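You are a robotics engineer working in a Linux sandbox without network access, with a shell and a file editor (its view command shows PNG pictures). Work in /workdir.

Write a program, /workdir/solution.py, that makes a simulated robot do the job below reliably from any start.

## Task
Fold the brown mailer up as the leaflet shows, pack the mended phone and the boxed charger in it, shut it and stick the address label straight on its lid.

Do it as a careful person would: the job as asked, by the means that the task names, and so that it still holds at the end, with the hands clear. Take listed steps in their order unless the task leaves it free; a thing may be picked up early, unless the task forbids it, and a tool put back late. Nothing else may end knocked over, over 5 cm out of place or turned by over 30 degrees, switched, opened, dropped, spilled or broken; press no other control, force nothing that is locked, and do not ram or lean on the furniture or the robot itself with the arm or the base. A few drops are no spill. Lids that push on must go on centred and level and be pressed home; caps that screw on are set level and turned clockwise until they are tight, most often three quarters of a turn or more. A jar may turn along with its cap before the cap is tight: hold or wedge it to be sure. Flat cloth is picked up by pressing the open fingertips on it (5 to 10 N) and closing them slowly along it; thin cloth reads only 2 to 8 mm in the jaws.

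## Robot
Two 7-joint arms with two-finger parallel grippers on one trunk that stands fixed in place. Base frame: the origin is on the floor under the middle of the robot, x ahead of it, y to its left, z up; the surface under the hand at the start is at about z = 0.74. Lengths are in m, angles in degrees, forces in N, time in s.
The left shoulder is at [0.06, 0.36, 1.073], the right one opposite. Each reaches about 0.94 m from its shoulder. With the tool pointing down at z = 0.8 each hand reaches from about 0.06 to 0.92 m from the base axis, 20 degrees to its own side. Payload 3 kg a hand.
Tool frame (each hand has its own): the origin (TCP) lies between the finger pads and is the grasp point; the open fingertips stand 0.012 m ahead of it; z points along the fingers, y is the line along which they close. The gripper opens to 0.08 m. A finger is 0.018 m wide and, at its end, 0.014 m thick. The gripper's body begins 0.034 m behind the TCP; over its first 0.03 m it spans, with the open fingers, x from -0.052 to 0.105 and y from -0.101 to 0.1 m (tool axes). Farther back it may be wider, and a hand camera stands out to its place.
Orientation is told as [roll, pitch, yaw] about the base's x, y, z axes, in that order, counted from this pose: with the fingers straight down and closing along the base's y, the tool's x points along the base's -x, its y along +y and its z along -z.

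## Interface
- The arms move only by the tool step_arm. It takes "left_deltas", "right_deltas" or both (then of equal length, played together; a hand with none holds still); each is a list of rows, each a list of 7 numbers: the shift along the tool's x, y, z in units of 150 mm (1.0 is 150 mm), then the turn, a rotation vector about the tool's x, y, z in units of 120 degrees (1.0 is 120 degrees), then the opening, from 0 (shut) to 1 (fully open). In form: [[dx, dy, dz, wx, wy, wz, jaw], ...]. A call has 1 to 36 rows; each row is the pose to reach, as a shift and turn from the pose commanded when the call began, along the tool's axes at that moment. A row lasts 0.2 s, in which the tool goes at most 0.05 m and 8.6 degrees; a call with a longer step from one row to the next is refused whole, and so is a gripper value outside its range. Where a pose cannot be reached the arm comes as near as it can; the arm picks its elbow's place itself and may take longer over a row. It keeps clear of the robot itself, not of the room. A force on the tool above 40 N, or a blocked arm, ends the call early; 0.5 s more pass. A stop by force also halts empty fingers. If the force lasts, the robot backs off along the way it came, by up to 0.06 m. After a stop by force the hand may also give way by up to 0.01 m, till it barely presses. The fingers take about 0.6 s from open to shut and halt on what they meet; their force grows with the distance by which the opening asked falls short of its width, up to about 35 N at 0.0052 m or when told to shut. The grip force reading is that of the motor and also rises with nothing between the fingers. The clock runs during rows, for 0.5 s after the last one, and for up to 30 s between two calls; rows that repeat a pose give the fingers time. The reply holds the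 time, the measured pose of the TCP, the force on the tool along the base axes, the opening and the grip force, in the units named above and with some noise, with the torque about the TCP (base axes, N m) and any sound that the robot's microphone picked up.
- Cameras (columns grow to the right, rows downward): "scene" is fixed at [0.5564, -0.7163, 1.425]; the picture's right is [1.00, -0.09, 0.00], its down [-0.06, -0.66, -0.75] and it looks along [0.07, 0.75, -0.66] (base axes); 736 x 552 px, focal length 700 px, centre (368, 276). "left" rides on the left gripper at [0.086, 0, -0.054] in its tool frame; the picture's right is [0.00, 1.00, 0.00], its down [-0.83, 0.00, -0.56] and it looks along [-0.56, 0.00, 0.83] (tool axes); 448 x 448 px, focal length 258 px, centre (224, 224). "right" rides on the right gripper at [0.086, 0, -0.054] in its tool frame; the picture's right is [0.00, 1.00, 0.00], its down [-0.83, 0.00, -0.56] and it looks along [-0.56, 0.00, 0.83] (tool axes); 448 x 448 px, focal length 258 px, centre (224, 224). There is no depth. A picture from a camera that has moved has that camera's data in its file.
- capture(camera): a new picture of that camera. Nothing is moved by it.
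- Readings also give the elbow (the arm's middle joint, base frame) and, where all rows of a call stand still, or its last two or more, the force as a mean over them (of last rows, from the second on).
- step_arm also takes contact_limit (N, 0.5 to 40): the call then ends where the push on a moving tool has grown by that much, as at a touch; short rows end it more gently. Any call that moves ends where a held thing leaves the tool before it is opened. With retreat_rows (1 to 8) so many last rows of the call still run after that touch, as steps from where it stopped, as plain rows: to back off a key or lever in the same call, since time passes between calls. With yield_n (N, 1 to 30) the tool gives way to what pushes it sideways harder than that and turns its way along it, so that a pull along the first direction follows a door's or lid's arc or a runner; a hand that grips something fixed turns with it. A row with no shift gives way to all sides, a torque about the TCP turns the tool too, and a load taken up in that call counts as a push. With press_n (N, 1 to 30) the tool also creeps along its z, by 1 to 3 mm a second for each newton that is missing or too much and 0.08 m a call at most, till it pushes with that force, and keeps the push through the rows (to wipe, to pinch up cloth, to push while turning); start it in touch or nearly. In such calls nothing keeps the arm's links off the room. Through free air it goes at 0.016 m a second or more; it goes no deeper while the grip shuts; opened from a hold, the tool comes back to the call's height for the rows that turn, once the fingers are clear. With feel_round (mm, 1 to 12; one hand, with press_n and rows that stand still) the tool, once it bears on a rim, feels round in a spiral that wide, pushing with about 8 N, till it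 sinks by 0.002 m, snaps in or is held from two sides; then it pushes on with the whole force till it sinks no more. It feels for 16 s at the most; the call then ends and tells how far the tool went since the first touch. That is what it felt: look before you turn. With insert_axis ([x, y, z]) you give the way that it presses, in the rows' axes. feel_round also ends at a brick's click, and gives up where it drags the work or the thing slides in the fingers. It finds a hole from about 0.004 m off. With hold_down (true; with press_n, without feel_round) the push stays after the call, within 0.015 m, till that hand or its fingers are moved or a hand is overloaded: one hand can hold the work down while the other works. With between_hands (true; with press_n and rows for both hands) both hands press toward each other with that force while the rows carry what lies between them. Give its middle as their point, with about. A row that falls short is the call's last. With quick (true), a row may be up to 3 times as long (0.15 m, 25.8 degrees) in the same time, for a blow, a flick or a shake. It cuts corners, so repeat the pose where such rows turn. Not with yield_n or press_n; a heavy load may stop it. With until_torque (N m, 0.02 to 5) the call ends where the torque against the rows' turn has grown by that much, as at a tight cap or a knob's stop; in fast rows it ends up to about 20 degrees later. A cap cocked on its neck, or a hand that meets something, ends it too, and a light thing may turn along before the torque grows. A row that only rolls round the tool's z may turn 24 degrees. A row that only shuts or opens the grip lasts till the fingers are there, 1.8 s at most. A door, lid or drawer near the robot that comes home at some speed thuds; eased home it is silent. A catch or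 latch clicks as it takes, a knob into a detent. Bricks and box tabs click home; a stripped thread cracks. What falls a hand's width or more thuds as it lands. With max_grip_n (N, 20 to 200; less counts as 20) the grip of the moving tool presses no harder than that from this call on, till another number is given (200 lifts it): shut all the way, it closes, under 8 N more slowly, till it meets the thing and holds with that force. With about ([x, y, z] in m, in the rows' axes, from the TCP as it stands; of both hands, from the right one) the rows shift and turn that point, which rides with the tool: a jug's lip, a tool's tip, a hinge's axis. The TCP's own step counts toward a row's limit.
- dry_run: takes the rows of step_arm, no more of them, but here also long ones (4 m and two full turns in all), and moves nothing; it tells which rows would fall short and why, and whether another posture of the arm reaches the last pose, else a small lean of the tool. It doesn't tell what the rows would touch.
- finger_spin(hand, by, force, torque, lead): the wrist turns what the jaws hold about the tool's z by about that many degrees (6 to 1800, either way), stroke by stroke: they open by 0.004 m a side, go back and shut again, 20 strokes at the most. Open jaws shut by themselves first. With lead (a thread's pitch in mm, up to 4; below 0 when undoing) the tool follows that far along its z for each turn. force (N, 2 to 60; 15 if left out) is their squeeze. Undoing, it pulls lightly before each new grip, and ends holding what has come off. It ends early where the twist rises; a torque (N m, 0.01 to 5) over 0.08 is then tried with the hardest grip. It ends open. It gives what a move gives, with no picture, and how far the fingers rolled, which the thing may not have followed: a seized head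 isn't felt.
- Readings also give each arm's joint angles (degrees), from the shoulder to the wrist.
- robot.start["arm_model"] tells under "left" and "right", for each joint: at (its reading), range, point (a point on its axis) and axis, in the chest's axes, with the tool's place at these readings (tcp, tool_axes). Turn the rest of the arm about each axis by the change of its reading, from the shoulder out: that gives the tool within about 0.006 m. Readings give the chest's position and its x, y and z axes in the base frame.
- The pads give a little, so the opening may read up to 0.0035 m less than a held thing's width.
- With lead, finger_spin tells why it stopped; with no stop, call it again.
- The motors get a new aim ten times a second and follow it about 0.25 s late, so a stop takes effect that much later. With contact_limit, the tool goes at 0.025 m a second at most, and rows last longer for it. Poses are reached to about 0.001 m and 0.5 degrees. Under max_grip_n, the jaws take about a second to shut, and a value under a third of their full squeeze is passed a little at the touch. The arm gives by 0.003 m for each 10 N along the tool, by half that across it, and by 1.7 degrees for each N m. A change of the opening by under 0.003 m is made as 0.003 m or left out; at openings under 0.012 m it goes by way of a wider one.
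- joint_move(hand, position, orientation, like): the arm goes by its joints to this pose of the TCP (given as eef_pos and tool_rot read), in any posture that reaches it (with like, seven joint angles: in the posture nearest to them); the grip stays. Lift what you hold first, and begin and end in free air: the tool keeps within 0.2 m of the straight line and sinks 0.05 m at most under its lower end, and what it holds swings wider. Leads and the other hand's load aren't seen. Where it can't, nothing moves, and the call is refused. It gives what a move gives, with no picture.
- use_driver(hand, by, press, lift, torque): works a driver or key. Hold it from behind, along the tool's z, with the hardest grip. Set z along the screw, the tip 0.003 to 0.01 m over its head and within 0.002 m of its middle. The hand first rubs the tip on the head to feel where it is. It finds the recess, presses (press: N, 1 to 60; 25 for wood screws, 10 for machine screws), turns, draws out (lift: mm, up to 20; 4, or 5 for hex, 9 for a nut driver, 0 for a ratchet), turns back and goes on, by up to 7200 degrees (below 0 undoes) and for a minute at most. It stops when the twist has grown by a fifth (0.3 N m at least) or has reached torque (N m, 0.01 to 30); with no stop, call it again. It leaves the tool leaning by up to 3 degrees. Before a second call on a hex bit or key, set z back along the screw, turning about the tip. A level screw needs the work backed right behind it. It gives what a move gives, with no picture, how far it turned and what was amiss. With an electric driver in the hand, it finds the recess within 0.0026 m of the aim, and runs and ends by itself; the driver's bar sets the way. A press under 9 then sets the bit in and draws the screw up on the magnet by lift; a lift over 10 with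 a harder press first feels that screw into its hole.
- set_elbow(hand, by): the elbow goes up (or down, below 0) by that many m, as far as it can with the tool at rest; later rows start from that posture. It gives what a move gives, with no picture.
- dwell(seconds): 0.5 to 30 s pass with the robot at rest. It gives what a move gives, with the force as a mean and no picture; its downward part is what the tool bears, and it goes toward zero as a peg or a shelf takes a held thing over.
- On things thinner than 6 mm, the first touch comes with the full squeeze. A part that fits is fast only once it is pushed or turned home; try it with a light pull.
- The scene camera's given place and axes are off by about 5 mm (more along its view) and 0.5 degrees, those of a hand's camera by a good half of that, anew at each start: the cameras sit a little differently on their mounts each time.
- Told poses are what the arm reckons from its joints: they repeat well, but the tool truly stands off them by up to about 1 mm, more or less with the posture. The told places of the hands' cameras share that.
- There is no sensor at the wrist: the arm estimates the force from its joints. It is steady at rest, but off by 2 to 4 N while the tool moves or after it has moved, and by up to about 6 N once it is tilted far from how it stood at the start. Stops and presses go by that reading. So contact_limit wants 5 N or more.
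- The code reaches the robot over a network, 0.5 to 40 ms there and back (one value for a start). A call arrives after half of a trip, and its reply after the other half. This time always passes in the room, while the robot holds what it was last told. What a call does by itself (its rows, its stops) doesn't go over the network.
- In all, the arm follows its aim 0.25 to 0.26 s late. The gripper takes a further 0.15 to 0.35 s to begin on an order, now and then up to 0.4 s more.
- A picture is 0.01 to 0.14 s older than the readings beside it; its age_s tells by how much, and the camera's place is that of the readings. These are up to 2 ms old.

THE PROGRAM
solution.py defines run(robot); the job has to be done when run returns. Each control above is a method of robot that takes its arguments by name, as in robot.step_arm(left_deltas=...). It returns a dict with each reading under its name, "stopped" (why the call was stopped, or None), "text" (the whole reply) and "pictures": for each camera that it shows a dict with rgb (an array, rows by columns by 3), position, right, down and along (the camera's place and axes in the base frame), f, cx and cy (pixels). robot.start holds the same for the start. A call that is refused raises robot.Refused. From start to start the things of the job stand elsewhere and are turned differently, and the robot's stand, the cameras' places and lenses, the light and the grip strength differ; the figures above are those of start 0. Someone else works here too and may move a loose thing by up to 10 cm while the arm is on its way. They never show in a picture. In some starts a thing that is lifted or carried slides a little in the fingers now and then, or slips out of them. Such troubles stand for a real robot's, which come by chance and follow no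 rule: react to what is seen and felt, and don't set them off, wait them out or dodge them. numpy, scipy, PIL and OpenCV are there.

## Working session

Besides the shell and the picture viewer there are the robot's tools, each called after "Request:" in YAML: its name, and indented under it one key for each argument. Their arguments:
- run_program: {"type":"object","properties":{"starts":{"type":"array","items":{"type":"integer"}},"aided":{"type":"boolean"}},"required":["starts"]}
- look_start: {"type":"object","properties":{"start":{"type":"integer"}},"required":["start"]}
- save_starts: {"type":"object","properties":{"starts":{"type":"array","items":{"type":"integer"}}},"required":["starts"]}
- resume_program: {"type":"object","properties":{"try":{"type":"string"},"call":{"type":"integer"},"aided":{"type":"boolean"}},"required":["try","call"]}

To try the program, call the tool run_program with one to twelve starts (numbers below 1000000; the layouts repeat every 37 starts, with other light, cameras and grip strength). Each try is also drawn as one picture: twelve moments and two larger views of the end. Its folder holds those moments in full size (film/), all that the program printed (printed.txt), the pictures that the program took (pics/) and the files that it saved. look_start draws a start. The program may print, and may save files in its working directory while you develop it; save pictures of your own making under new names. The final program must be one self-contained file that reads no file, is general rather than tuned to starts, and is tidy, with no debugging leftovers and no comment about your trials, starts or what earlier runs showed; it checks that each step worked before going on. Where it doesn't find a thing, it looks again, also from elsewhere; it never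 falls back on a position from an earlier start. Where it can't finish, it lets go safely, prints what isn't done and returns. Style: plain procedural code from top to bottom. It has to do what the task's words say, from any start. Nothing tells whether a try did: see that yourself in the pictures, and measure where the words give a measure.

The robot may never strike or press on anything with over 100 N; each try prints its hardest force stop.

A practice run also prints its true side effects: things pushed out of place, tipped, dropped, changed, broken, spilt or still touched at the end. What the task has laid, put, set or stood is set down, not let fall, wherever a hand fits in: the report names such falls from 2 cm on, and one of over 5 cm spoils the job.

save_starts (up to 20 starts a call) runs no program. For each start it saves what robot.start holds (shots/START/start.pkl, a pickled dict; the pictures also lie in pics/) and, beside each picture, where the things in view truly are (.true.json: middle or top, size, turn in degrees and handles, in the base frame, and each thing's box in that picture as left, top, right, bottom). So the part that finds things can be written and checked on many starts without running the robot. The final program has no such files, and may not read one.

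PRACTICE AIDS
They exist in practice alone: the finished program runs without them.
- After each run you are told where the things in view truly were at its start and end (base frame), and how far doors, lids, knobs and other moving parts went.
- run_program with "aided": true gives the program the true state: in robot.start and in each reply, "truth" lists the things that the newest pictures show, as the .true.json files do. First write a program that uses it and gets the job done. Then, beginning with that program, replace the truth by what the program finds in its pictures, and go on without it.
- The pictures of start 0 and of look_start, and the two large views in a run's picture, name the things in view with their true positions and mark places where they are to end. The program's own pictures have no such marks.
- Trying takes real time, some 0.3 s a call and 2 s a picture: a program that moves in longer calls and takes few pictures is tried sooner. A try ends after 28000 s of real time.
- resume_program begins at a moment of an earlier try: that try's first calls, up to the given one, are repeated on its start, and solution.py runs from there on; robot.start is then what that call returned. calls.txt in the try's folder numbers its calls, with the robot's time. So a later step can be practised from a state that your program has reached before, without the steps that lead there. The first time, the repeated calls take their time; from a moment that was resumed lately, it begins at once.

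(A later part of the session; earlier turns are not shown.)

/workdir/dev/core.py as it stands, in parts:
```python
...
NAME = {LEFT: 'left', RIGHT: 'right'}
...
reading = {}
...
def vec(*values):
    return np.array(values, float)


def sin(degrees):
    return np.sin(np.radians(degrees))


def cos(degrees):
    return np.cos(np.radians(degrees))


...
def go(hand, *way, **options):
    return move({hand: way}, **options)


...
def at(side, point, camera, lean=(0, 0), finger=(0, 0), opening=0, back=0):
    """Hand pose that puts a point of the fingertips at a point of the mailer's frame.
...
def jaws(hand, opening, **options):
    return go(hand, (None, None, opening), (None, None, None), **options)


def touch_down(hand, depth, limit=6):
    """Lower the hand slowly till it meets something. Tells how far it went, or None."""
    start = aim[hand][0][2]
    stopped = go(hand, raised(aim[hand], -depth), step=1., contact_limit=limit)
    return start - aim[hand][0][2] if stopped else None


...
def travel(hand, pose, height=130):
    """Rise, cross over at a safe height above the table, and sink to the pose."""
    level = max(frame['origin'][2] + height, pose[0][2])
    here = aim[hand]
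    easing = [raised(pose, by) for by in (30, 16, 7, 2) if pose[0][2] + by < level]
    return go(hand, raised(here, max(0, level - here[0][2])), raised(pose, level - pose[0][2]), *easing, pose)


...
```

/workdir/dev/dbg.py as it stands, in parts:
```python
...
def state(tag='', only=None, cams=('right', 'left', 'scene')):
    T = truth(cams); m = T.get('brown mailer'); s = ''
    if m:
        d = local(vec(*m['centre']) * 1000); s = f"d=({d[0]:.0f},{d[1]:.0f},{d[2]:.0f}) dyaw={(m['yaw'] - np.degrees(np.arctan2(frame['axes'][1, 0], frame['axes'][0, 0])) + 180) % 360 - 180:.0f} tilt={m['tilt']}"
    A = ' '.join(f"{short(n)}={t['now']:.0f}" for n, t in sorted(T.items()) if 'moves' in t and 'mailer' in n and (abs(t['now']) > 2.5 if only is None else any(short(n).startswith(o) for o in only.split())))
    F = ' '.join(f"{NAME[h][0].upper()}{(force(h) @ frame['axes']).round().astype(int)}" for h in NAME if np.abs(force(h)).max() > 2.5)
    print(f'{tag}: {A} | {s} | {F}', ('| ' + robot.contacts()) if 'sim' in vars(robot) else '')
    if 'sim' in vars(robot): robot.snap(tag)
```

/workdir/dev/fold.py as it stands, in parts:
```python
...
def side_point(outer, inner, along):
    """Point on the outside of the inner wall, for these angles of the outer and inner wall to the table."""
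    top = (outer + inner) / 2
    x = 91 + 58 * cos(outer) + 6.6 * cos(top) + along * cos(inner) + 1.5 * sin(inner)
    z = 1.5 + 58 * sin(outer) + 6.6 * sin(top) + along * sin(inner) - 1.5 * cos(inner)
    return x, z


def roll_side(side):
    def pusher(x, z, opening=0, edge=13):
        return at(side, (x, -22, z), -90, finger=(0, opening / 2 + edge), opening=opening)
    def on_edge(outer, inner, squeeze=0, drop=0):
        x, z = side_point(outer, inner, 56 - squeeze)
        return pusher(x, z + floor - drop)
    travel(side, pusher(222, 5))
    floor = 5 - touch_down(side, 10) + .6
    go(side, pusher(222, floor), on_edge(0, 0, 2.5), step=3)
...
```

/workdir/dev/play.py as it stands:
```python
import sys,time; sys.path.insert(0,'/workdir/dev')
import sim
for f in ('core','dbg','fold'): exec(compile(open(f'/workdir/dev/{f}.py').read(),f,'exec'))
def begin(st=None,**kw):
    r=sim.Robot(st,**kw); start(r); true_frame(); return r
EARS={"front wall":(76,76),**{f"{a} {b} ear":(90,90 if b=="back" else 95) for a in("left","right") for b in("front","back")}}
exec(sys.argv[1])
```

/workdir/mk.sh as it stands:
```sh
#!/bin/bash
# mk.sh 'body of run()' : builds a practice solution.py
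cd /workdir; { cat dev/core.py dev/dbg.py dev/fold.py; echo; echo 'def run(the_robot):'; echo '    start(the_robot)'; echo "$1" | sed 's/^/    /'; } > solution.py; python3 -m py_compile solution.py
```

```bash
cd /workdir; time python3 dev/play.py "r=begin(angles=EARS); r.view.update(az=-90,el=10,c=(90,0,50),w=360); stand_clear(RIGHT); pin_side(LEFT); true_frame(); r.frames=[]; r.film=3; roll_side(RIGHT); r.sheet(24,6)"
```

```text
in: fwa=76 lbea=90 lfea=95 rbea=90 rfea=95 | d=(-0,-0,2) dyaw=0 tilt=0 | L[ 0  0 22] R[5 0 0] | L.pad+/lowa=11 L.pad-/lowa=11 R.pad+/riwa=5 R.pad+/table=3 R.pad-/table=3
33: fwa=76 lbea=90 lfea=95 rbea=90 rfea=95 | d=(-0,-0,1) dyaw=0 tilt=0 | L[ 0  0 22] | L.pad+/lowa=11 L.pad-/lowa=11 R.pad+/riwa=5
rest: fwa=76 lbea=90 lfea=95 rbea=90 rfea=95 | d=(-0,-0,1) dyaw=0 tilt=0 | L[ 0  0 22] | L.pad+/lowa=11 L.pad-/lowa=11
39: fwa=76 lbea=90 lfea=95 rbea=90 rfea=95 | d=(-0,-0,1) dyaw=0 tilt=0 | L[ 0  0 22] | L.pad+/lowa=11 L.pad-/lowa=11
180: fwa=76 lbea=90 lfea=95 rbea=90 rfea=95 | d=(-0,-0,1) dyaw=0 tilt=0 | L[ 0  0 22] | L.pad+/lowa=11 L.pad-/lowa=11
205: fwa=76 lbea=90 lfea=95 rbea=90 rfea=95 | d=(-0,-0,1) dyaw=0 tilt=0 | L[ 0  0 22] | L.pad+/lowa=11 L.pad-/lowa=11
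clamp: fwa=76 lbea=90 lfea=95 rbea=90 rfea=95 | d=(-0,-0,1) dyaw=0 tilt=0 | L[ 0  0 22] | L.pad+/lowa=11 L.pad-/lowa=11
250: fwa=76 lbea=90 lfea=95 rbea=90 rfea=95 | d=(-0,-0,1) dyaw=0 tilt=0 | L[ 0  0 22] | L.pad+/lowa=11 L.pad-/lowa=11
270: fwa=76 lbea=90 lfea=95 rbea=90 rfea=91 | d=(-0,-0,1) dyaw=0 tilt=0 | L[ 0  0 22] | L.pad+/lowa=11 L.pad-/lowa=11
rest: fwa=76 lbea=90 lfea=95 rbea=90 rfea=95 | d=(-0,-0,1) dyaw=0 tilt=0 | L[ 0  0 22] | L.pad+/lowa=11 L.pad-/lowa=11Traceback (most recent call last):
  File "/workdir/dev/play.py", line 7, in <module>
    exec(sys.argv[1])
    ~~~~^^^^^^^^^^^^^
  File "<string>", line 1, in <module>
  File "/workdir/dev/sim.py", line 158, in sheet
    fr = fr + [fr[0] * 0] * (-len(fr) % cols); cv2.imwrite(f, np.vstack([np.hstack(fr[i:i + cols]) for i in range(0, len(fr), cols)])); s.frames = []
                                               ~~~~~~~~~~~^^^^^^^^^^^^^^^^^^^^^^^^^^^^^^^^^^^^^^^^^^^^^^^^^^^^^^^^^^^^^^^^^^^^^^^^^^^^
cv2.error: OpenCV(4.12.0) :-1: error: (-5:Bad argument) in function 'imwrite'
> Overload resolution failed:
>  - Expected 'filename' to be a str or path-like object
>  - Expected 'filename' to be a str or path-like object


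real	0m6.724s
user	0m6.720s
sys	0m0.105s
```

View /workdir/view/a.png

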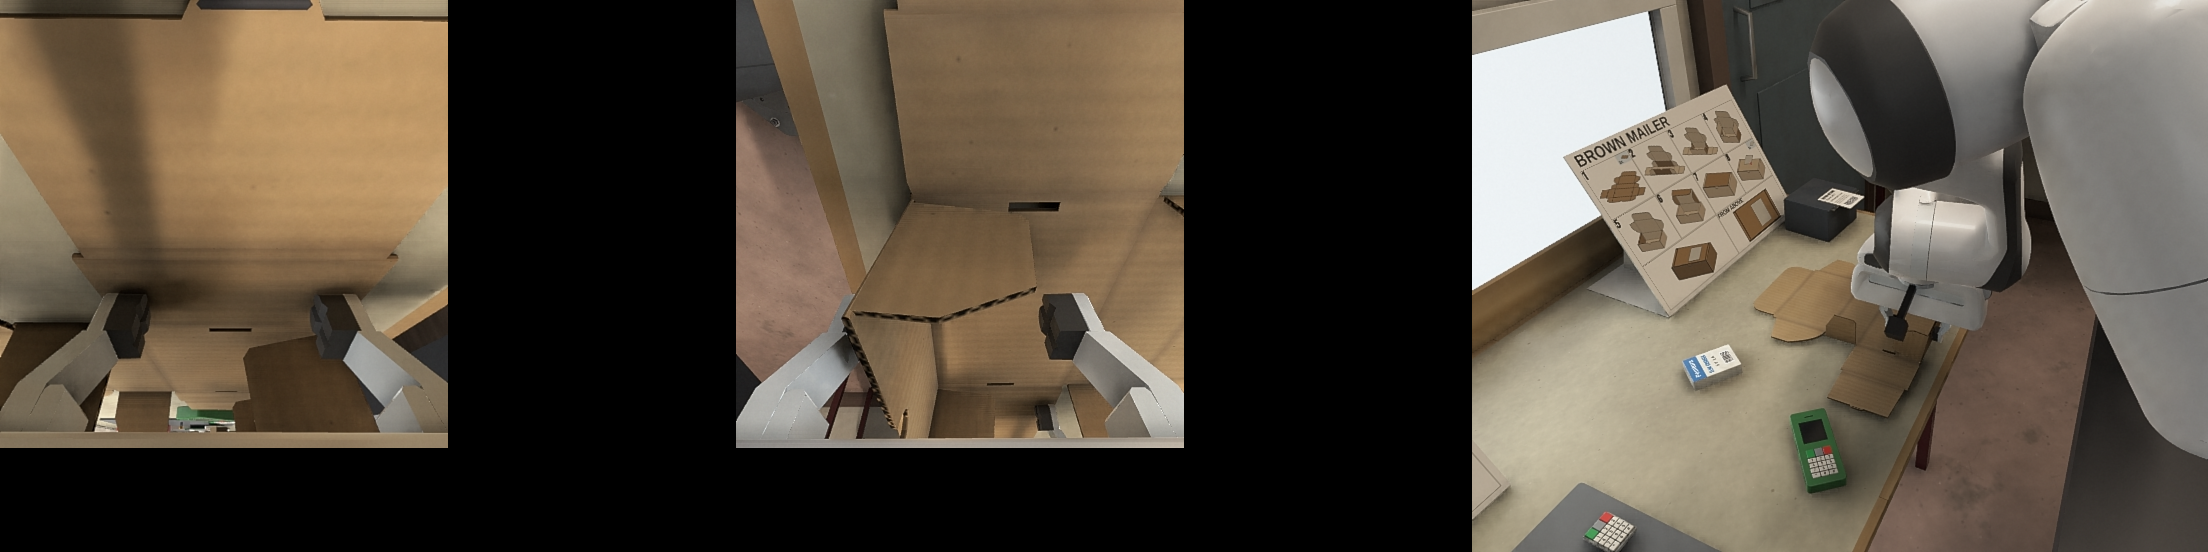

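```bash
cd /workdir; sed -i 's/def sheet(s, f=.\/workdir\/view\/a.png., cols=4, most=16)/def sheet(s, most=16, cols=4, f="\/workdir\/view\/a.png")/' dev/sim.py; python3 dev/play.py "r=begin(angles=EARS); r.view.update(az=-90,el=0,c=(170,0,30),w=200); stand_clear(RIGHT); pin_side(LEFT); true_frame(); r.save('t')
side=RIGHT
def pusher(x, z, opening=0, edge=13):
    return at(side, (x, -22, z), -90, finger=(0, opening / 2 + edge), opening=opening)
travel(side, pusher(222, 5))
floor = 5 - touch_down(side, 10) + .6; print(floor); r.frames=[]
go(side, pusher(222, floor), pusher(209,floor), step=3); state('in')
for z in (1,2,4,6,10,15,20):
    go(side,pusher(209-z*z/200,floor+z)); state(z)
r.sheet(8,4)"
```

```text
0.5999998506356178
in: fwa=76 lbea=90 lfea=95 rbea=90 rfea=95 | d=(-0,-0,2) dyaw=0 tilt=0 | L[ 0  0 22] R[5 0 0] | L.pad+/lowa=11 L.pad-/lowa=11 R.pad+/riwa=6 R.pad+/table=3 R.pad-/table=3
1: fwa=76 lbea=90 lfea=95 rbea=90 rfea=95 | d=(-0,-0,2) dyaw=0 tilt=0 | L[ 0  0 22] R[5 0 0] | L.pad+/lowa=11 L.pad-/lowa=11 R.pad+/riwa=6
2: fwa=76 lbea=90 lfea=95 rbea=90 rfea=95 | d=(-0,-0,2) dyaw=0 tilt=0 | L[ 0  0 22] R[5 0 0] | L.pad+/lowa=11 L.pad-/lowa=11 R.pad+/riwa=5
4: fwa=76 lbea=90 lfea=95 rbea=90 rfea=95 | d=(-0,-0,1) dyaw=0 tilt=0 | L[ 0  0 22] R[5 0 0] | L.pad+/lowa=11 L.pad-/lowa=11 R.pad+/riwa=5
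6: fwa=76 lbea=90 lfea=95 rbea=90 rfea=95 riwa=3 rwto=3 | d=(-0,-0,1) dyaw=0 tilt=0 | L[ 0  0 22] R[5 0 0] | L.pad+/lowa=11 L.pad-/lowa=11 R.pad+/riwa=5
10: fwa=76 lbea=90 lfea=95 rbea=90 rfea=95 riwa=5 rwto=5 | d=(-0,-0,1) dyaw=0 tilt=0 | L[ 0  0 22] R[4 0 0] | L.pad+/lowa=11 L.pad-/lowa=11 R.pad+/riwa=5
15: fwa=76 lbea=90 lfea=95 rbea=90 rfea=95 riwa=6 rwto=6 | d=(-0,-0,1) dyaw=0 tilt=0 | L[ 0  0 22] R[4 0 0] | L.pad+/lowa=11 L.pad-/lowa=11 R.pad+/riwa=4
20: fwa=76 lbea=90 lfea=95 rbea=90 rfea=95 riwa=7 rwto=7 | d=(-0,-0,1) dyaw=0 tilt=0 | L[ 0  0 22] R[3 0 0] | L.pad+/lowa=11 L.pad-/lowa=11 R.pad+/riwa=4
```

View /workdir/view/a.png

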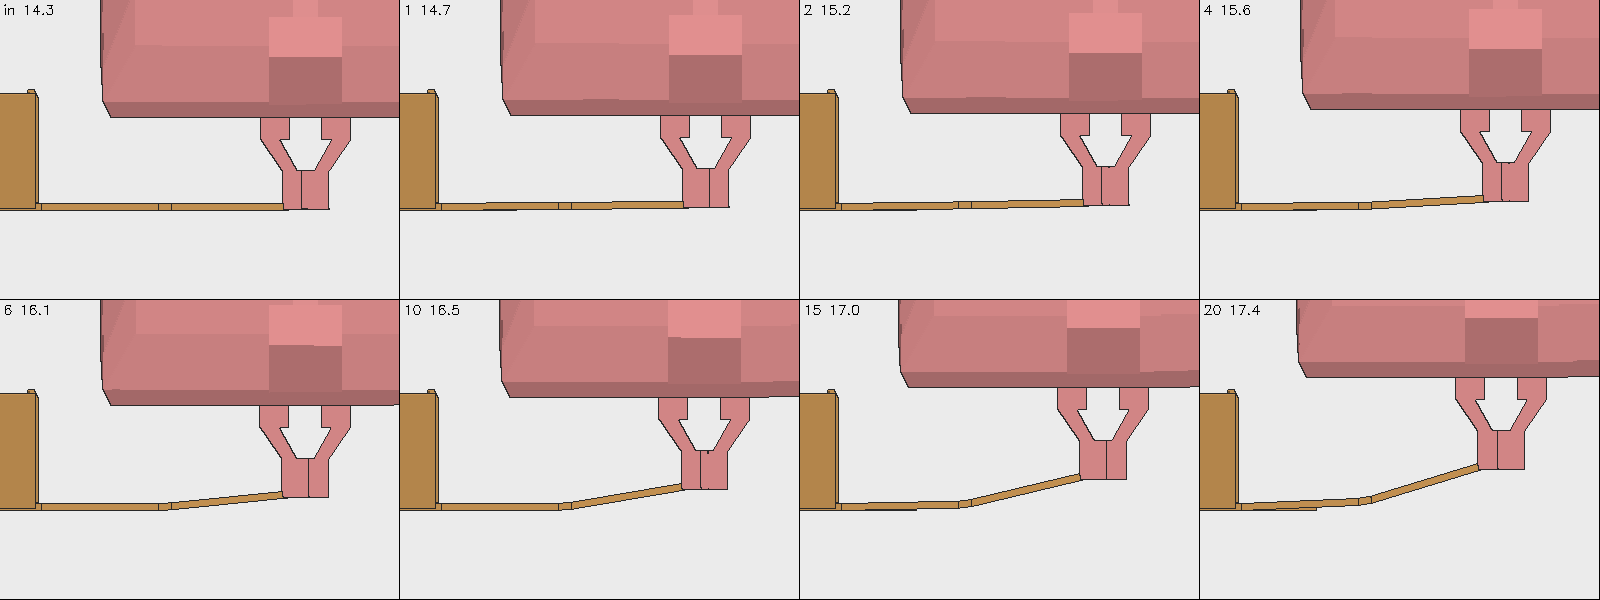

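```bash
cd /workdir; python3 - <<'E'
s=open('dev/fold.py').read()
s=s[:s.index('def roll_side(side):')]+'''def roll_side(side, y=-22):
    def on_edge(x, z):
        return at(side, (x, y, z), -90, finger=(0, 13))
    def on_wall(outer, inner, along, lean, opening):
        x, z = side_point(outer, inner, along)
        clear = 6.5 * abs(sin(inner + lean))
        return at(side, (x + clear * sin(inner), y, z - clear * cos(inner)), -90, (lean, 0), (0, opening / 2 + 6.5), opening)
    def clamp(inner, along, height, slack=0):
        x, z = side_point(90, inner, along)
        span = vec(92.5 + slack - x, z - height)
        return at(side, (x, y, z), -90, (np.degrees(np.arctan2(span[1], span[0])), 0), (0, np.hypot(*span) / 2), np.hypot(*span))
    travel(side, on_edge(222, 5))
    floor = 5 - touch_down(side, 10) + .6
    go(side, on_edge(222, floor), on_edge(208.5, floor), step=3)
    state('in')
    go(side, *[on_edge(152 + 56 * cos(a), floor + 52 * sin(a)) for a in range(4, 53, 6)])
    state('50')
    go(side, *[on_wall(*p) for p in np.linspace((8, 62, 42, 0, 0), (15, 100, 30, 15, 0), 8)])
    state('100')
    go(side, *[on_wall(*p) for p in np.linspace((15, 100, 30, 15, 0), (75, 168, 30, 35, 70), 15)])
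    state('168')
    go(side, *[clamp(180, 36, 42, slack) for slack in (30, 20, 12, 6, 0, 0)])
    state('180')
    go(side, *[clamp(*p) for p in np.linspace((180, 36, 42), (230, 32, 30), 11)])
    state('230')
    go(side, *[clamp(*p) for p in np.linspace((230, 32, 30), (270, 34, 25.5), 11)])
    jaws(side, 6)
    state('270')
    go(side, (None, None, 30), (None, None, 30))
    state('rest')
'''
open('dev/fold.py','w').write(s)
E
time python3 dev/play.py "r=begin('t'); r.view.update(az=-90,el=0,c=(130,0,60),w=300); r.film=4; roll_side(RIGHT); r.sheet(24,6)" | cut -c1-260
```

```text
in: fwa=76 lbea=90 lfea=95 rbea=90 rfea=95 | d=(-0,-0,2) dyaw=0 tilt=0 | L[ 0  0 22] R[8 0 0] | L.pad+/lowa=11 L.pad-/lowa=11 R.pad+/riwa=8 R.pad+/table=3 R.pad-/table=3
50: fwa=76 lbea=90 lfea=95 rbea=90 rfea=95 riwa=44 rwto=7 | d=(-0,-0,1) dyaw=0 tilt=0 | L[-1  0 22] R[13  0 13] | L.pad+/lowa=11 L.pad-/lowa=11 R.pad+/riwa=21
100: fwa=76 lbea=90 lfea=95 rbea=90 rfea=95 riwa=80 rwto=17 | d=(-0,-0,1) dyaw=0 tilt=0 | L[-1  0 22] R[ 1  0 16] | L.pad+/lowa=11 L.pad-/lowa=11 R.pad+/riwa=27
168: fwa=76 lbea=90 lfea=95 rbea=90 rfea=95 riwa=63 rowa=56 rwto=45 | d=(-0,-0,1) dyaw=0 tilt=0 | L[-1  0 22] | L.pad+/lowa=11 L.pad-/lowa=11 R.pad+/riwa=16
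180: fwa=76 lbea=90 lfea=95 rbea=90 rfea=95 riwa=54 rowa=84 rwto=-5 | d=(-0,-0,1) dyaw=0 tilt=0 | L[-1  0 22] R[11  0  7] | L.pad+/lowa=12 L.pad-/lowa=12 R.body/riwa=3 R.mount+/riwa=21 R.pad+/riwa=2 R.pad-/rowa=29 R.pad-/rwto=5
   STOP right hand: force passed its limit at 40 N
230: fwa=76 lbea=90 lfea=95 rbea=90 rfea=95 riwa=69 rowa=76 | d=(-0,-0,2) dyaw=0 tilt=0 | L[-1  0 22] R[5 0 1] | L.pad+/lowa=11 L.pad-/lowa=11 R.body/riwa=3 R.mount+/riwa=33 R.pad-/rowa=42 R.pad-/rwto=26
   STOP right hand: force passed its limit at 40 N
270: fwa=76 lbea=90 lfea=95 rbea=90 rfea=95 riwa=68 rowa=76 | d=(-0,-0,1) dyaw=-0 tilt=0 | L[-1  0 22] R[3 0 1] | L.pad+/lowa=11 L.pad-/lowa=11 R.body/riwa=15 R.mount+/riwa=34 R.pad-/rowa=13 R.pad-/rwto=30
rest: fwa=76 lbea=90 lfea=95 rbea=90 rfea=95 riwa=67 rowa=76 | d=(-0,-0,1) dyaw=-0 tilt=0 | L[-1  0 22] R[3 0 2] | L.pad+/lowa=11 L.pad-/lowa=11 R.body/riwa=16 R.mount+/riwa=34 R.pad-/rowa=9 R.pad-/rwto=28
real	0m9.289s
user	0m9.034s
sys	0m0.133s
```

View /workdir/view/a.png

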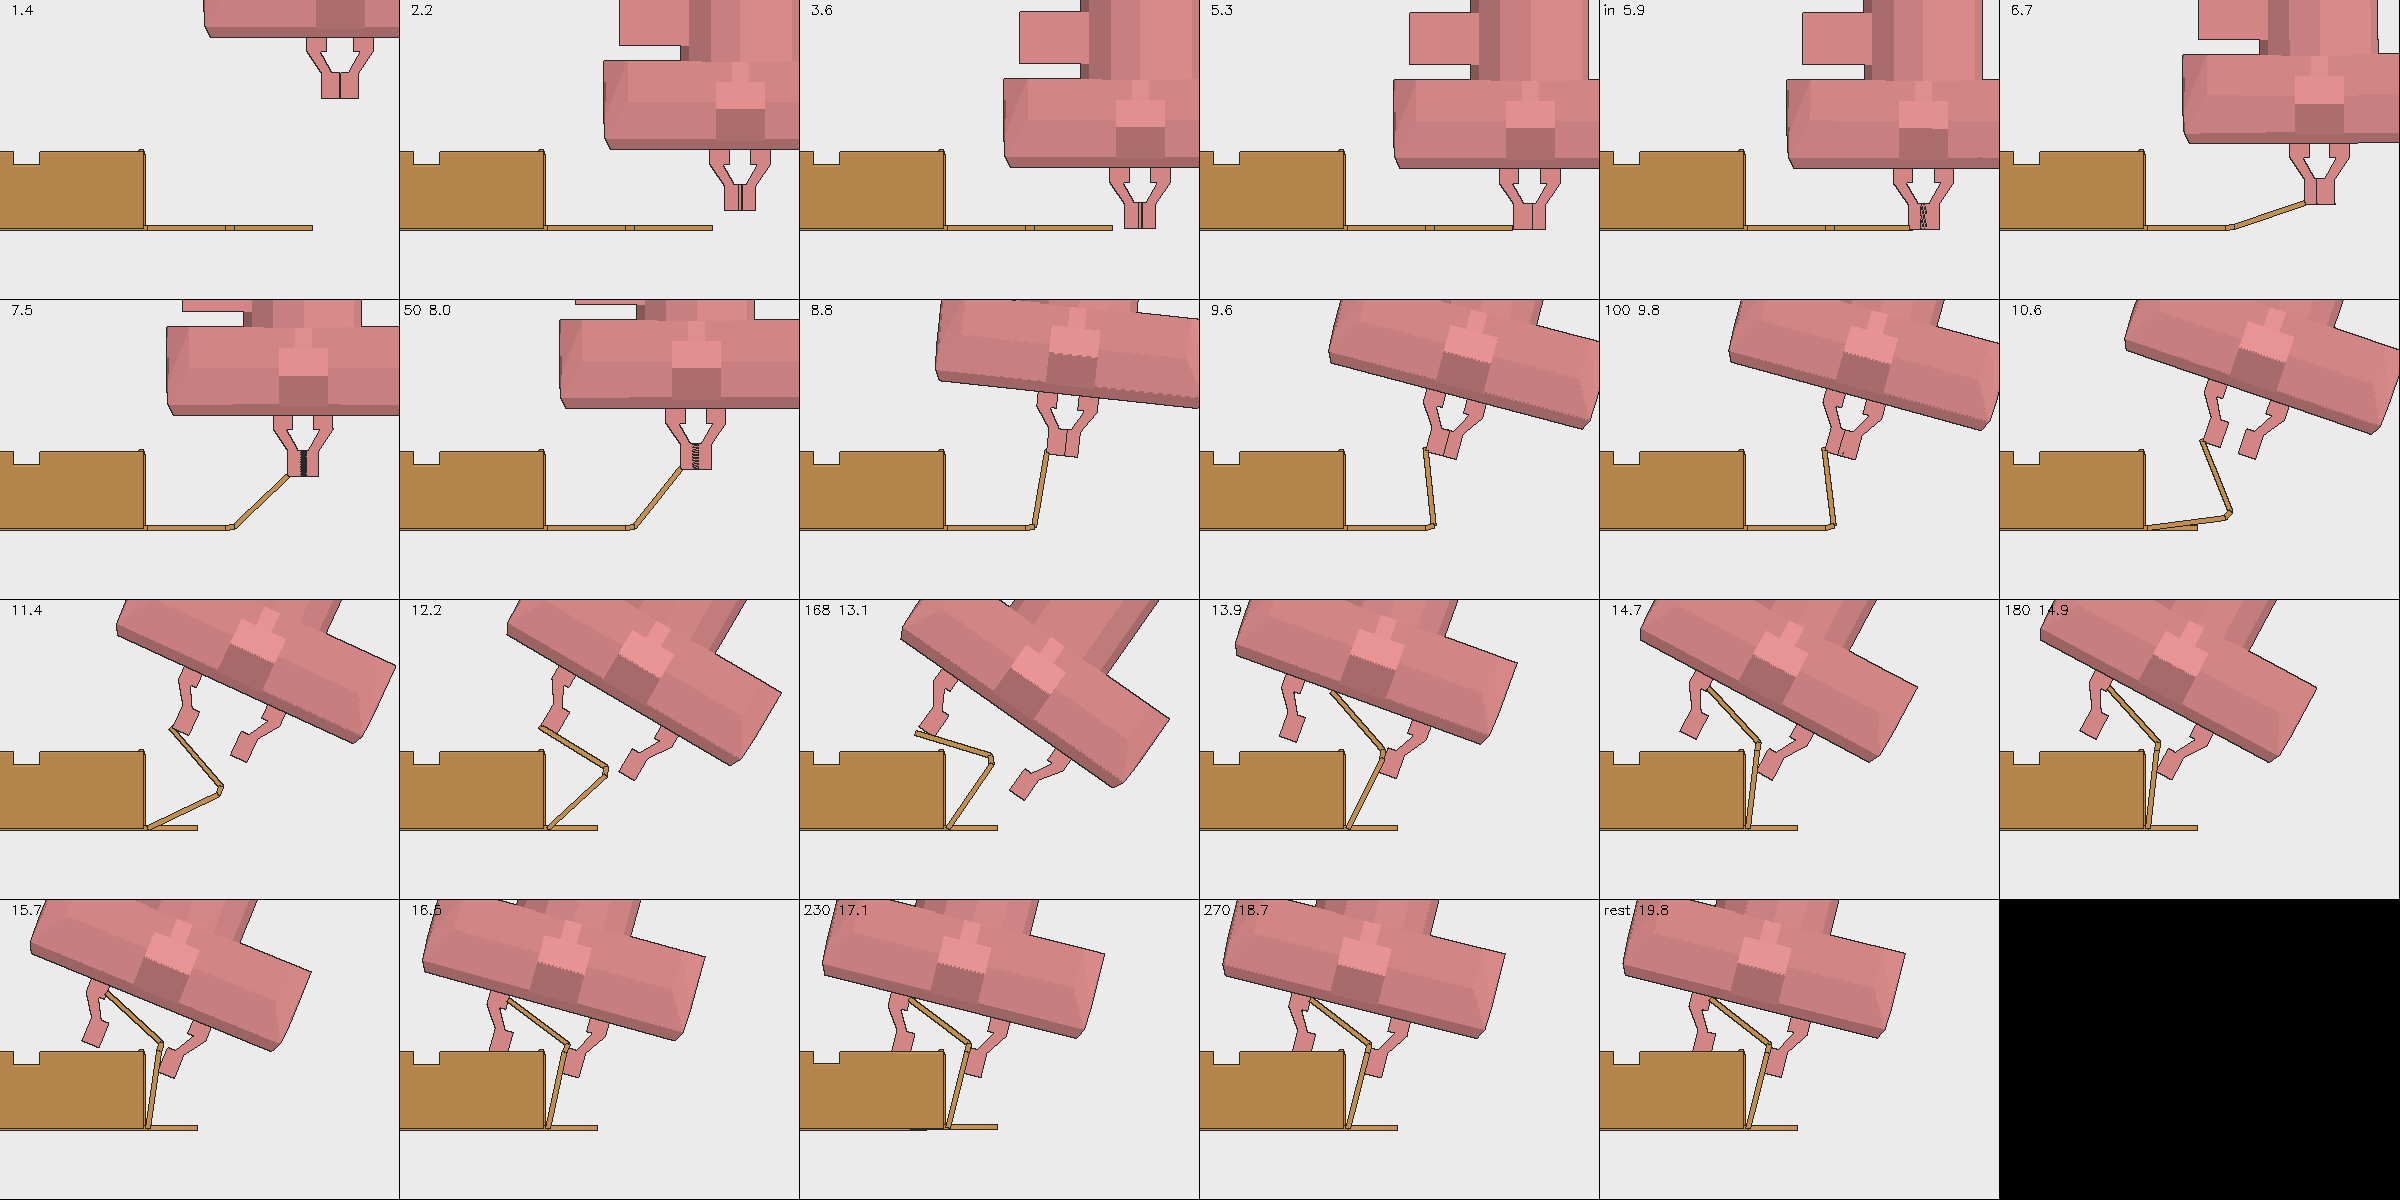

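```bash
cd /workdir; python3 - <<'E'
s=open('dev/fold.py').read()
a=s.index("    go(side, *[on_edge(152 + 56"); b=s.index("    state('168')")
s=s[:a]+'''    go(side, *[on_edge(152 + 56.5 * cos(a), floor + 56 * sin(a)) for a in range(4, 83, 6)])
    state('80')
    go(side, on_edge(180, 48), on_edge(200, 40), on_edge(212, 30), on_edge(210, 14))
    state('rest')
    go(side, *[on_wall(*p) for p in np.linspace((0, 30, 30, 0, 0), (25, 105, 28, 18, 0), 12)])
    state('105')
    go(side, *[on_wall(*p) for p in np.linspace((25, 105, 28, 18, 0), (75, 168, 28, 35, 70), 15)])
'''+s[b:]
s=s.replace("go(side, *[clamp(180, 36, 42, slack) for slack in (30, 20, 12, 6, 0, 0)])","go(side, *[clamp(180, 32, 42 - slack / 2, slack) for slack in (24, 18, 12, 6, 0, 0)])").replace("(180, 36, 42), (230","(180, 32, 42), (230")
open('dev/fold.py','w').write(s)
E
time python3 dev/play.py "r=begin('t'); r.view.update(az=-90,el=0,c=(130,0,60),w=260); r.film=4; roll_side(RIGHT); r.frames=r.frames[8:]; r.sheet(20,5)" | cut -c1-260 | sed 's/L.pad.\/lowa=1[0-9] //g'
```

```text
in: fwa=76 lbea=90 lfea=95 rbea=90 rfea=95 | d=(-0,-0,2) dyaw=0 tilt=0 | L[ 0  0 22] R[8 0 0] | R.pad+/riwa=8 R.pad+/table=3 R.pad-/table=3
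80: fwa=76 lbea=90 lfea=95 rbea=90 rfea=95 riwa=60 rwto=23 | d=(-0,-0,1) dyaw=0 tilt=0 | L[-1  0 22] R[ 4  0 11] | R.pad+/riwa=13
rest: fwa=76 lbea=90 lfea=95 rbea=90 rfea=95 riwa=26 rwto=4 | d=(-0,-0,2) dyaw=0 tilt=0 | L[ 0  0 22] | R.pad+/riwa=12
   STOP right hand: force passed its limit at 40 N
105: fwa=76 lbea=90 lfea=95 rbea=90 rfea=95 riwa=34 rowa=-3 rwto=6 | d=(-0,-0,3) dyaw=0 tilt=1 | L[-1  0 22] R[6 0 3] | R.pad+/riwa=34
168: fwa=76 lbea=90 lfea=95 rbea=90 rfea=95 riwa=50 rowa=72 rwto=46 | d=(-0,-0,1) dyaw=0 tilt=0 | L[-1  0 22] R[2 0 3] | R.pad+/riwa=14 R.slant+/riwa=13
180: fwa=76 lbea=90 lfea=95 rbea=90 rfea=95 riwa=47 rowa=91 rwto=43 | d=(-0,-0,1) dyaw=0 tilt=0 | L[-1  0 22] | R.pad+/riwa=4
230: fwa=76 lbea=90 lfea=95 rbea=90 rfea=92 riwa=74 rowa=89 rwto=64 | d=(-0,-0,1) dyaw=0 tilt=0 | L[ 0  0 22] R[2 0 9] | R.pad+/riwa=7 R.pad-/rowa=9 rfea/riwa=9 rfea/rwto=10
270: fwa=79 lbea=90 lfea=95 rbea=90 rfea=90 riwa=110 rowa=90 rwto=70 | d=(-0,-0,1) dyaw=0 tilt=0 | L[ 0  0 22] R[ 4  0 11] | R.pad+/riwa=22 R.pad-/rowa=30 rfea/riwa=55 rfea/rowa=2 rfea/rwto=87
rest: fwa=80 lbea=90 lfea=95 rbea=90 rfea=89 riwa=94 rowa=89 rwto=68 | d=(-0,-0,1) dyaw=0 tilt=0 | L[ 0  0 22] R[-3  0  3] | R.pad+/riwa=17 R.pad-/rowa=16 rfea/riwa=19 rfea/rowa=3 rfea/rwto=51
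real	0m10.395s
user	0m10.349s
sys	0m0.112s
```

View /workdir/view/a.png

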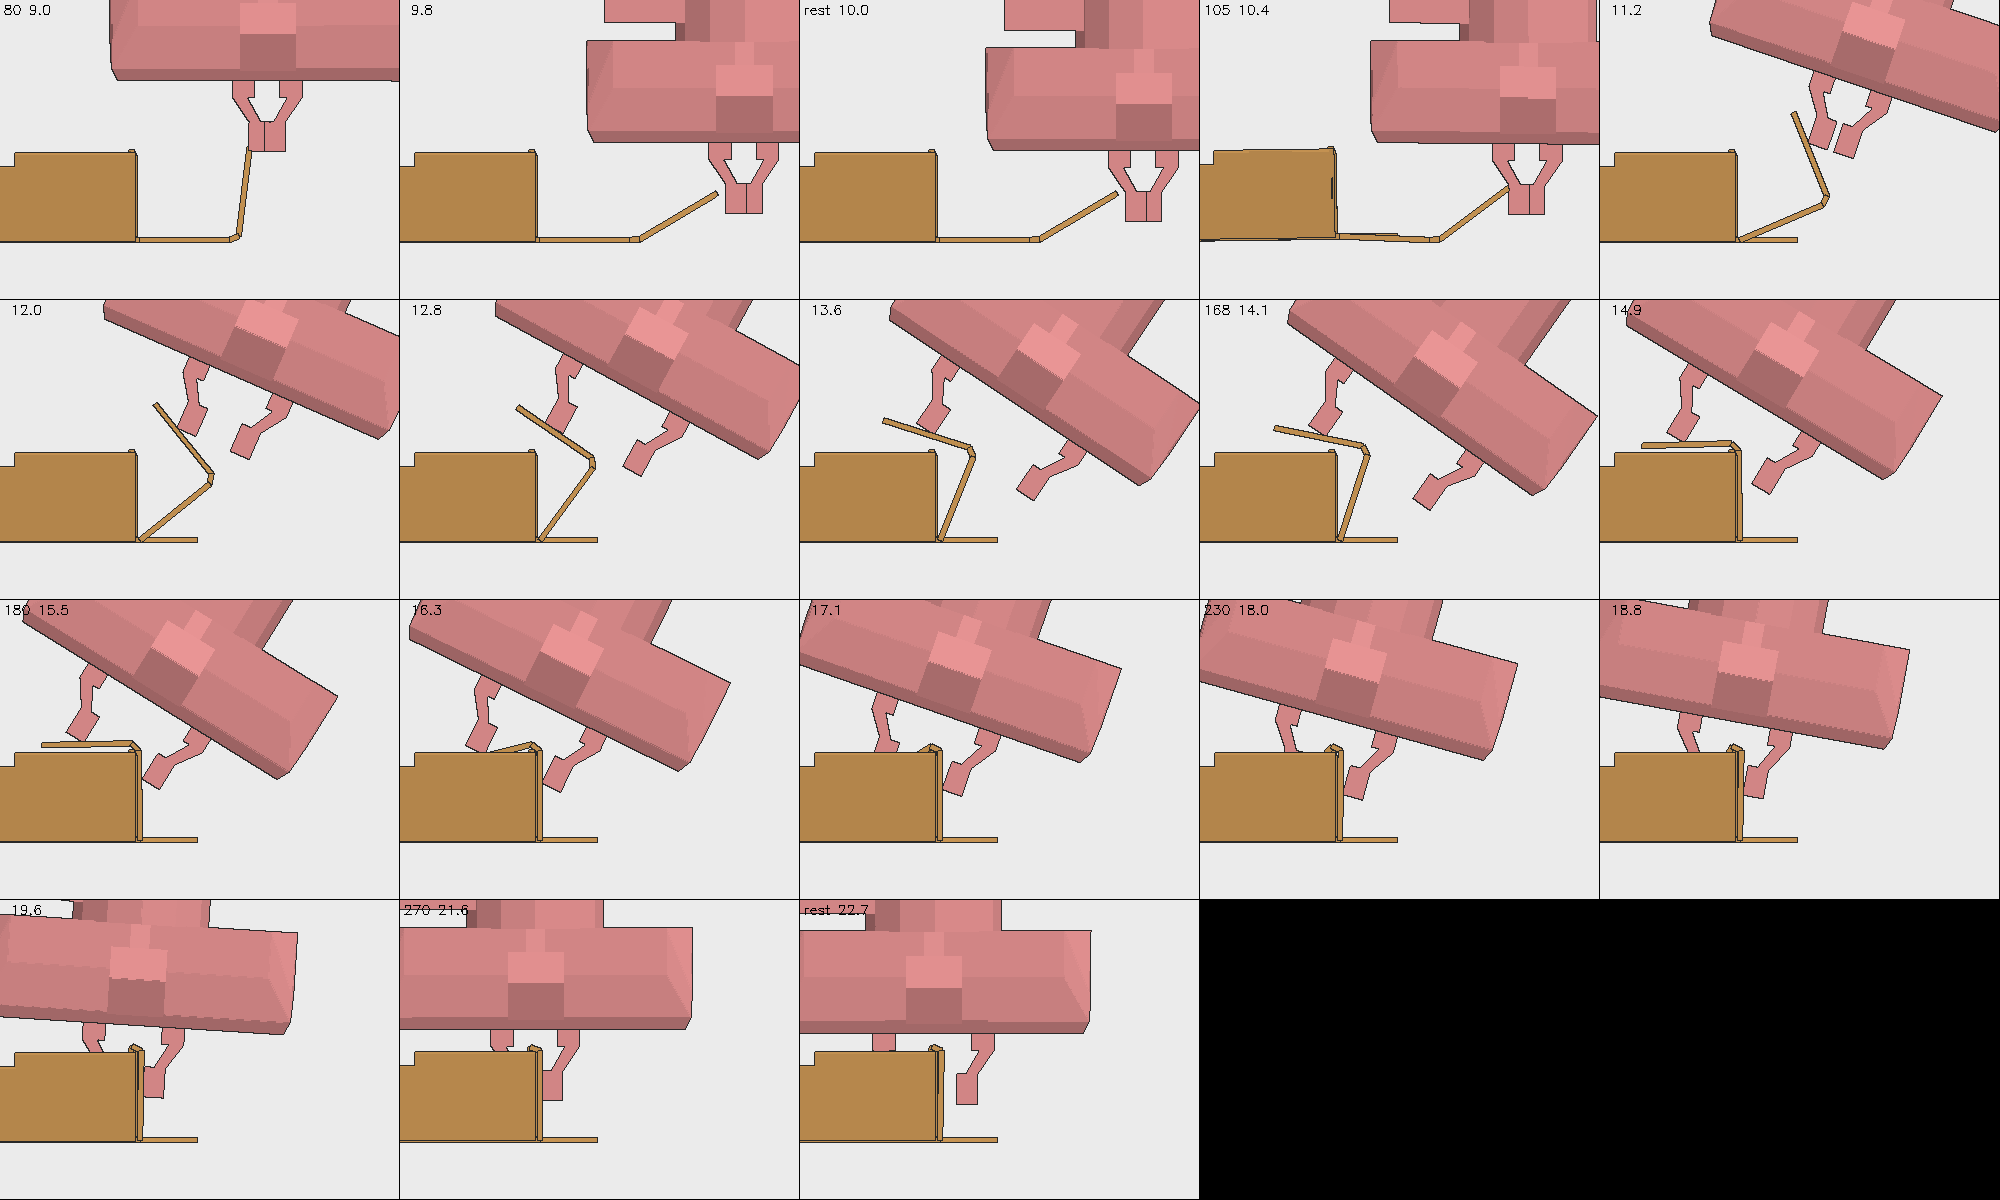

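```bash
cd /workdir; python3 - <<'E'
s=open('dev/fold.py').read()
a=s.index("    go(side, on_edge(180, 48)"); b=s.index("    state('105')")
s=s[:a]+'''    go(side, on_edge(180, 48), on_edge(200, 40), on_edge(210, 30), on_edge(210, 16))
    state('rest')
    go(side, *[on_edge(154 + 57 * cos(a), 57 * sin(a) - 11) for a in range(32, 73, 8)],
       *[on_wall(*p) for p in np.linspace((3, 82, 39, 6, 0), (25, 108, 28, 18, 0), 7)])
'''+s[b:]
s=s.replace("(25, 105, 28, 18, 0), (75","(25, 108, 28, 18, 0), (75")
open('dev/fold.py','w').write(s)
E
python3 dev/play.py "r=begin('t'); roll_side(RIGHT)" | cut -c1-260 | sed 's/L.pad.\/lowa=1[0-9] //g' | head -6
python3 - <<'E'
s=open('/workdir/dev/dbg.py').read()
s=s.replace("    print(f'{tag}: {A} | {s} | {F}',","    E = ' '.join(f\"{reading[NAME[h] + '_elbow'][1] * 1000:.0f}\" for h in NAME) if 'left_elbow' in reading else ''\n    snd = ' '.join(l for l in reading['text'].split('\\n') if 'sound' in l or 'click' in l or 'heard' in l)\n    print(f'{tag}: {A} | {s} | {F} {E} {snd}',")
open('/workdir/dev/dbg.py','w').write(s)
E
./mk.sh "true_frame()
go(RIGHT, raised(aim[RIGHT], 120)); go(LEFT, raised(aim[LEFT], 100))
for h in NAME:
    reading.update(robot.set_elbow(hand=NAME[h], by=.2)); print(reading[NAME[h]+'_joint angles'], reading[NAME[h]+'_elbow'], reading['clock'])
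stand_clear(RIGHT); true_frame(); pin_side(LEFT); true_frame(); roll_side(RIGHT); go(RIGHT, raised(aim[RIGHT], 60)); state('end')"
```

```text
in: fwa=76 lbea=90 lfea=95 rbea=90 rfea=95 | d=(-0,-0,2) dyaw=0 tilt=0 | L[ 0  0 22] R[8 0 0] | R.pad+/riwa=8 R.pad+/table=3 R.pad-/table=3
80: fwa=76 lbea=90 lfea=95 rbea=90 rfea=95 riwa=60 rwto=23 | d=(-0,-0,1) dyaw=0 tilt=0 | L[-1  0 22] R[ 4  0 11] | R.pad+/riwa=13
rest: fwa=76 lbea=90 lfea=95 rbea=90 rfea=95 riwa=26 rwto=4 | d=(-0,-0,2) dyaw=0 tilt=0 | L[ 0  0 22] | R.pad+/riwa=12
105: fwa=76 lbea=90 lfea=95 rbea=90 rfea=95 riwa=50 rowa=20 rwto=37 | d=(-0,-0,1) dyaw=0 tilt=0 | L[ 0  0 22] | R.pad+/riwa=5
168: fwa=76 lbea=90 lfea=95 rbea=90 rfea=95 riwa=50 rowa=71 rwto=44 | d=(-0,-0,1) dyaw=0 tilt=0 | L[ 0  0 22] R[2 0 3] | R.pad+/riwa=4
180: fwa=76 lbea=90 lfea=95 rbea=90 rfea=95 riwa=47 rowa=91 rwto=41 | d=(-0,-0,1) dyaw=0 tilt=0 | L[ 0  0 22] | R.pad+/riwa=4
```

Request:
resume_program:
  try: "021_start2"
  call: 151
  aided: true

```text
start 2: the program ran to its end; ended at 186 s after 54 calls; force stops 2, the hardest at 40 N; side effects: parcel left side is still touched; picture: runs/023_start2/film.png
truly, at the start (base frame, m): brown mailer middle [0.515, -0.114, 0.741], turned -87.0 degrees; mended phone middle [0.464, 0.164, 0.748], turned -140.0 degrees; brown mailer inside top [0.519, -0.114, 0.743], turned -87.0 degrees; boxed charger middle [0.675, 0.098, 0.749], turned -34.0 degrees; address label middle [0.684, -0.37, 0.815], turned -94.0 degrees; brown mailer right inner wall middle [0.524, -0.298, 0.741], turned to -0.0 degrees (shut 90.0, open 0.0); brown mailer right wall top middle [0.522, -0.266, 0.741], turned to -0.0 degrees (shut 90.0, open 0.0); brown mailer right outer wall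 middle [0.521, -0.234, 0.741], turned to -0.0 degrees (shut 90.0, open 0.0); label feeder middle [0.729, -0.374, 0.777], turned -94.0 degrees; brown mailer right back ear middle [0.599, -0.22, 0.741], turned to 0.0 degrees (shut 90.0, open 0.0); keypad middle [0.615, 0.37, 0.756], turned -90.0 degrees; brown mailer right front ear middle [0.441, -0.228, 0.741], turned to -0.0 degrees (shut 90.0, open 0.0); brown mailer right lid wing middle [0.68, -0.207, 0.741], turned to 0.0 degrees (shut 90.0, open 0.0); brown mailer left lid wing middle [0.67, -0.006, 0.741], turned to 0.0 degrees (shut 90.0, open 0.0); brown mailer left inner wall middle [0.507, 0.07, 0.741], turned to -0.0 degrees (shut 90.0, open 0.0); brown mailer left back ear middle [0.589, -0.001, 0.741], turned to 0.0 degrees (shut 90.0, open 0.0)
truly, at the end (base frame, m): brown mailer middle [0.457, -0.132, 0.741], turned -90.0 degrees; mended phone middle [0.464, 0.164, 0.748], turned -140.0 degrees; brown mailer inside top [0.461, -0.132, 0.743], turned -90.0 degrees; boxed charger middle [0.675, 0.098, 0.749], turned -34.0 degrees; address label middle [0.684, -0.37, 0.815], turned -94.0 degrees; brown mailer left outer wall middle [0.458, -0.012, 0.741], turned to -0.0 degrees (shut 90.0, open 0.0); brown mailer left wall top middle [0.458, 0.02, 0.742], turned to 0.8 degrees (shut 90.0, open 0.0); brown mailer left front ear middle [0.421, -0.046, 0.774], turned to 92.7 degrees (shut 90.0, open 0.0); brown mailer left inner wall middle [0.458, 0.051, 0.742], turned to -0.1 degrees (shut 90.0, open 0.0); brown mailer right front ear middle [0.419, -0.221, 0.774], turned to 85.9 degrees (shut 90.0, open 0.0); brown mailer left back ear middle [0.537, -0.045, 0.764], turned to 88.1 degrees (shut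 90.0, open 0.0); brown mailer right outer wall middle [0.456, -0.252, 0.742], turned to 0.0 degrees (shut 90.0, open 0.0); brown mailer right wall top middle [0.456, -0.285, 0.742], turned to 0.8 degrees (shut 90.0, open 0.0); brown mailer front wall middle [0.398, -0.132, 0.769], turned to 74.6 degrees (shut 90.0, open 0.0); brown mailer right back ear middle [0.536, -0.221, 0.764], turned to 88.1 degrees (shut 90.0, open 0.0); brown mailer right inner wall middle [0.456, -0.316, 0.742], turned to 0.2 degrees (shut 90.0, open 0.0)
truly, parts that move: brown mailer right inner wall turns from 90 (shut) to 0 (open) degrees: -0 at the start, -0 to 0.2 on the way, 0.2 at the end; brown mailer right wall top turns from 90 (shut) to 0 (open) degrees: -0 at the start, -0 to 0.8 on the way, 0.8 at the end; brown mailer right outer wall turns from 90 (shut) to 0 (open) degrees: -0 at the start, -0.1 to -0 on the way, 0 at the end; brown mailer right back ear turns from 90 (shut) to 0 (open) degrees: 0 at the start, 0 to 88.1 on the way, 88.1 at the end; brown mailer right front ear turns from 90 (shut) to 0 (open) degrees: -0 at the start, -0 to 96.1 on the way, 85.9 at the end; brown mailer right lid wing turns from 90 (shut) to 0 (open) degrees: 0 at the start, 0 to 0 on the way, 0 at the end; brown mailer left lid wing turns from 90 (shut) to 0 (open) degrees: 0 at the start, 0 to 1.3 on the way, 1.3 at the end; brown mailer left inner wall turns from 90 (shut) to 0 (open) degrees: -0 at the start, -0.1 to -0 on the way, -0.1 at the end
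[33.0, 20.3, 17.6, 123.8, -10.0, 37.0, -31.5] [0.2002, 0.239, 1.342] 146.7
[-80.4, -2.9, 94.7, 153.9, 39.2, 28.4, -111.9] [0.137, -0.324, 1.3882] 148.1
   STOP stopped in row 10 (right hand): the force on the tool passed its limit at 4
   STOP stopped in row 1 (right hand): the force on the tool passed its limit at 40
in: fwa=75 lbea=88 lfea=93 rfea=96 | d=(-1,0,1) dyaw=0 tilt=0 | L[-1 -3  2] 252 -139  
80: fwa=75 lbea=88 lfea=93 rbea=88 rfea=96 | d=(-1,0,2) dyaw=0 tilt=0 |  252 -150  
rest: lbea=88 lfea=93 rfea=96 | d=(-1,1,2) dyaw=0 tilt=0 | L[-1 -4  3] 252 -144  
105: fwa=75 lbea=88 lfea=93 rbea=88 rfea=96 | d=(-1,1,1) dyaw=0 tilt=0 | L[-1 -3  2] R[ 3  0 -2] 252 -206  
168: fwa=75 lbea=88 lfea=93 rbea=88 rfea=96 | d=(-1,1,2) dyaw=0 tilt=0 | L[ 0 -3  2] 252 -213  
180: fwa=75 lbea=88 lfea=93 rbea=88 rfea=96 | d=(-1,1,2) dyaw=0 tilt=0 | L[ 0 -3  2] 252 -209  
230: fwa=75 lbea=88 lfea=93 rbea=88 rfea=96 | d=(-1,1,1) dyaw=0 tilt=0 | L[ 0 -3  2] 252 -168  
270: fwa=75 lbea=88 lfea=93 rbea=88 rfea=86 | d=(-1,1,1) dyaw=0 tilt=0 |  252 -126  
rest: fwa=75 lbea=88 lfea=93 rbea=88 rfea=86 | d=(-1,1,1) dyaw=0 tilt=0 |  252 -126  
end: fwa=75 lbea=88 lfea=93 rbea=88 rfea=86 | d=(-1,1,2) dyaw=0 tilt=0 |  252 -162
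```

```bash
cd /workdir; cat runs/023_start2/calls.txt | sed -n '150,185p' | tr '\n' ';'; ls runs/023_start2/pics | head -30 | tr '\n' ' '
```

```text
150 140.8 s capture;151 143.1 s step_arm;152 143.1 s capture;153 144.2 s step_arm;154 145.3 s step_arm;155 146.7 s set_elbow;156 148.1 s set_elbow;157 151.8 s step_arm;158 151.8 s capture;159 154.1 s step_arm;160 156.6 s step_arm;161 158.1 s step_arm;162 158.1 s capture;163 160.7 s step_arm;164 161.3 s step_arm;165 163.2 s step_arm;166 163.2 s capture;167 163.3 s capture;168 163.3 s capture;169 166.6 s step_arm;170 166.6 s capture;171 166.6 s capture;172 166.7 s capture;173 168.0 s step_arm;174 168.0 s capture;175 168.0 s capture;176 168.0 s capture;177 171.1 s step_arm;178 171.1 s capture;179 171.2 s capture;180 171.2 s capture;181 174.7 s step_arm;182 174.7 s capture;183 174.7 s capture;184 174.8 s capture;185 176.5 s step_arm;176_right.json 176_right.png 183_right.json 183_right.png 187_right.json 187_right.png 192_right.json 192_right.png 193_left.json 193_left.png 194_scene.json 194_scene.png 196_right.json 196_right.png 197_left.json 197_left.png 198_scene.json 198_scene.png 200_right.json 200_right.png 201_left.json 201_left.png 202_scene.json 202_scene.png 204_right.json 204_right.png 205_left.json 205_left.png 206_scene.json 206_scene.png 
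```

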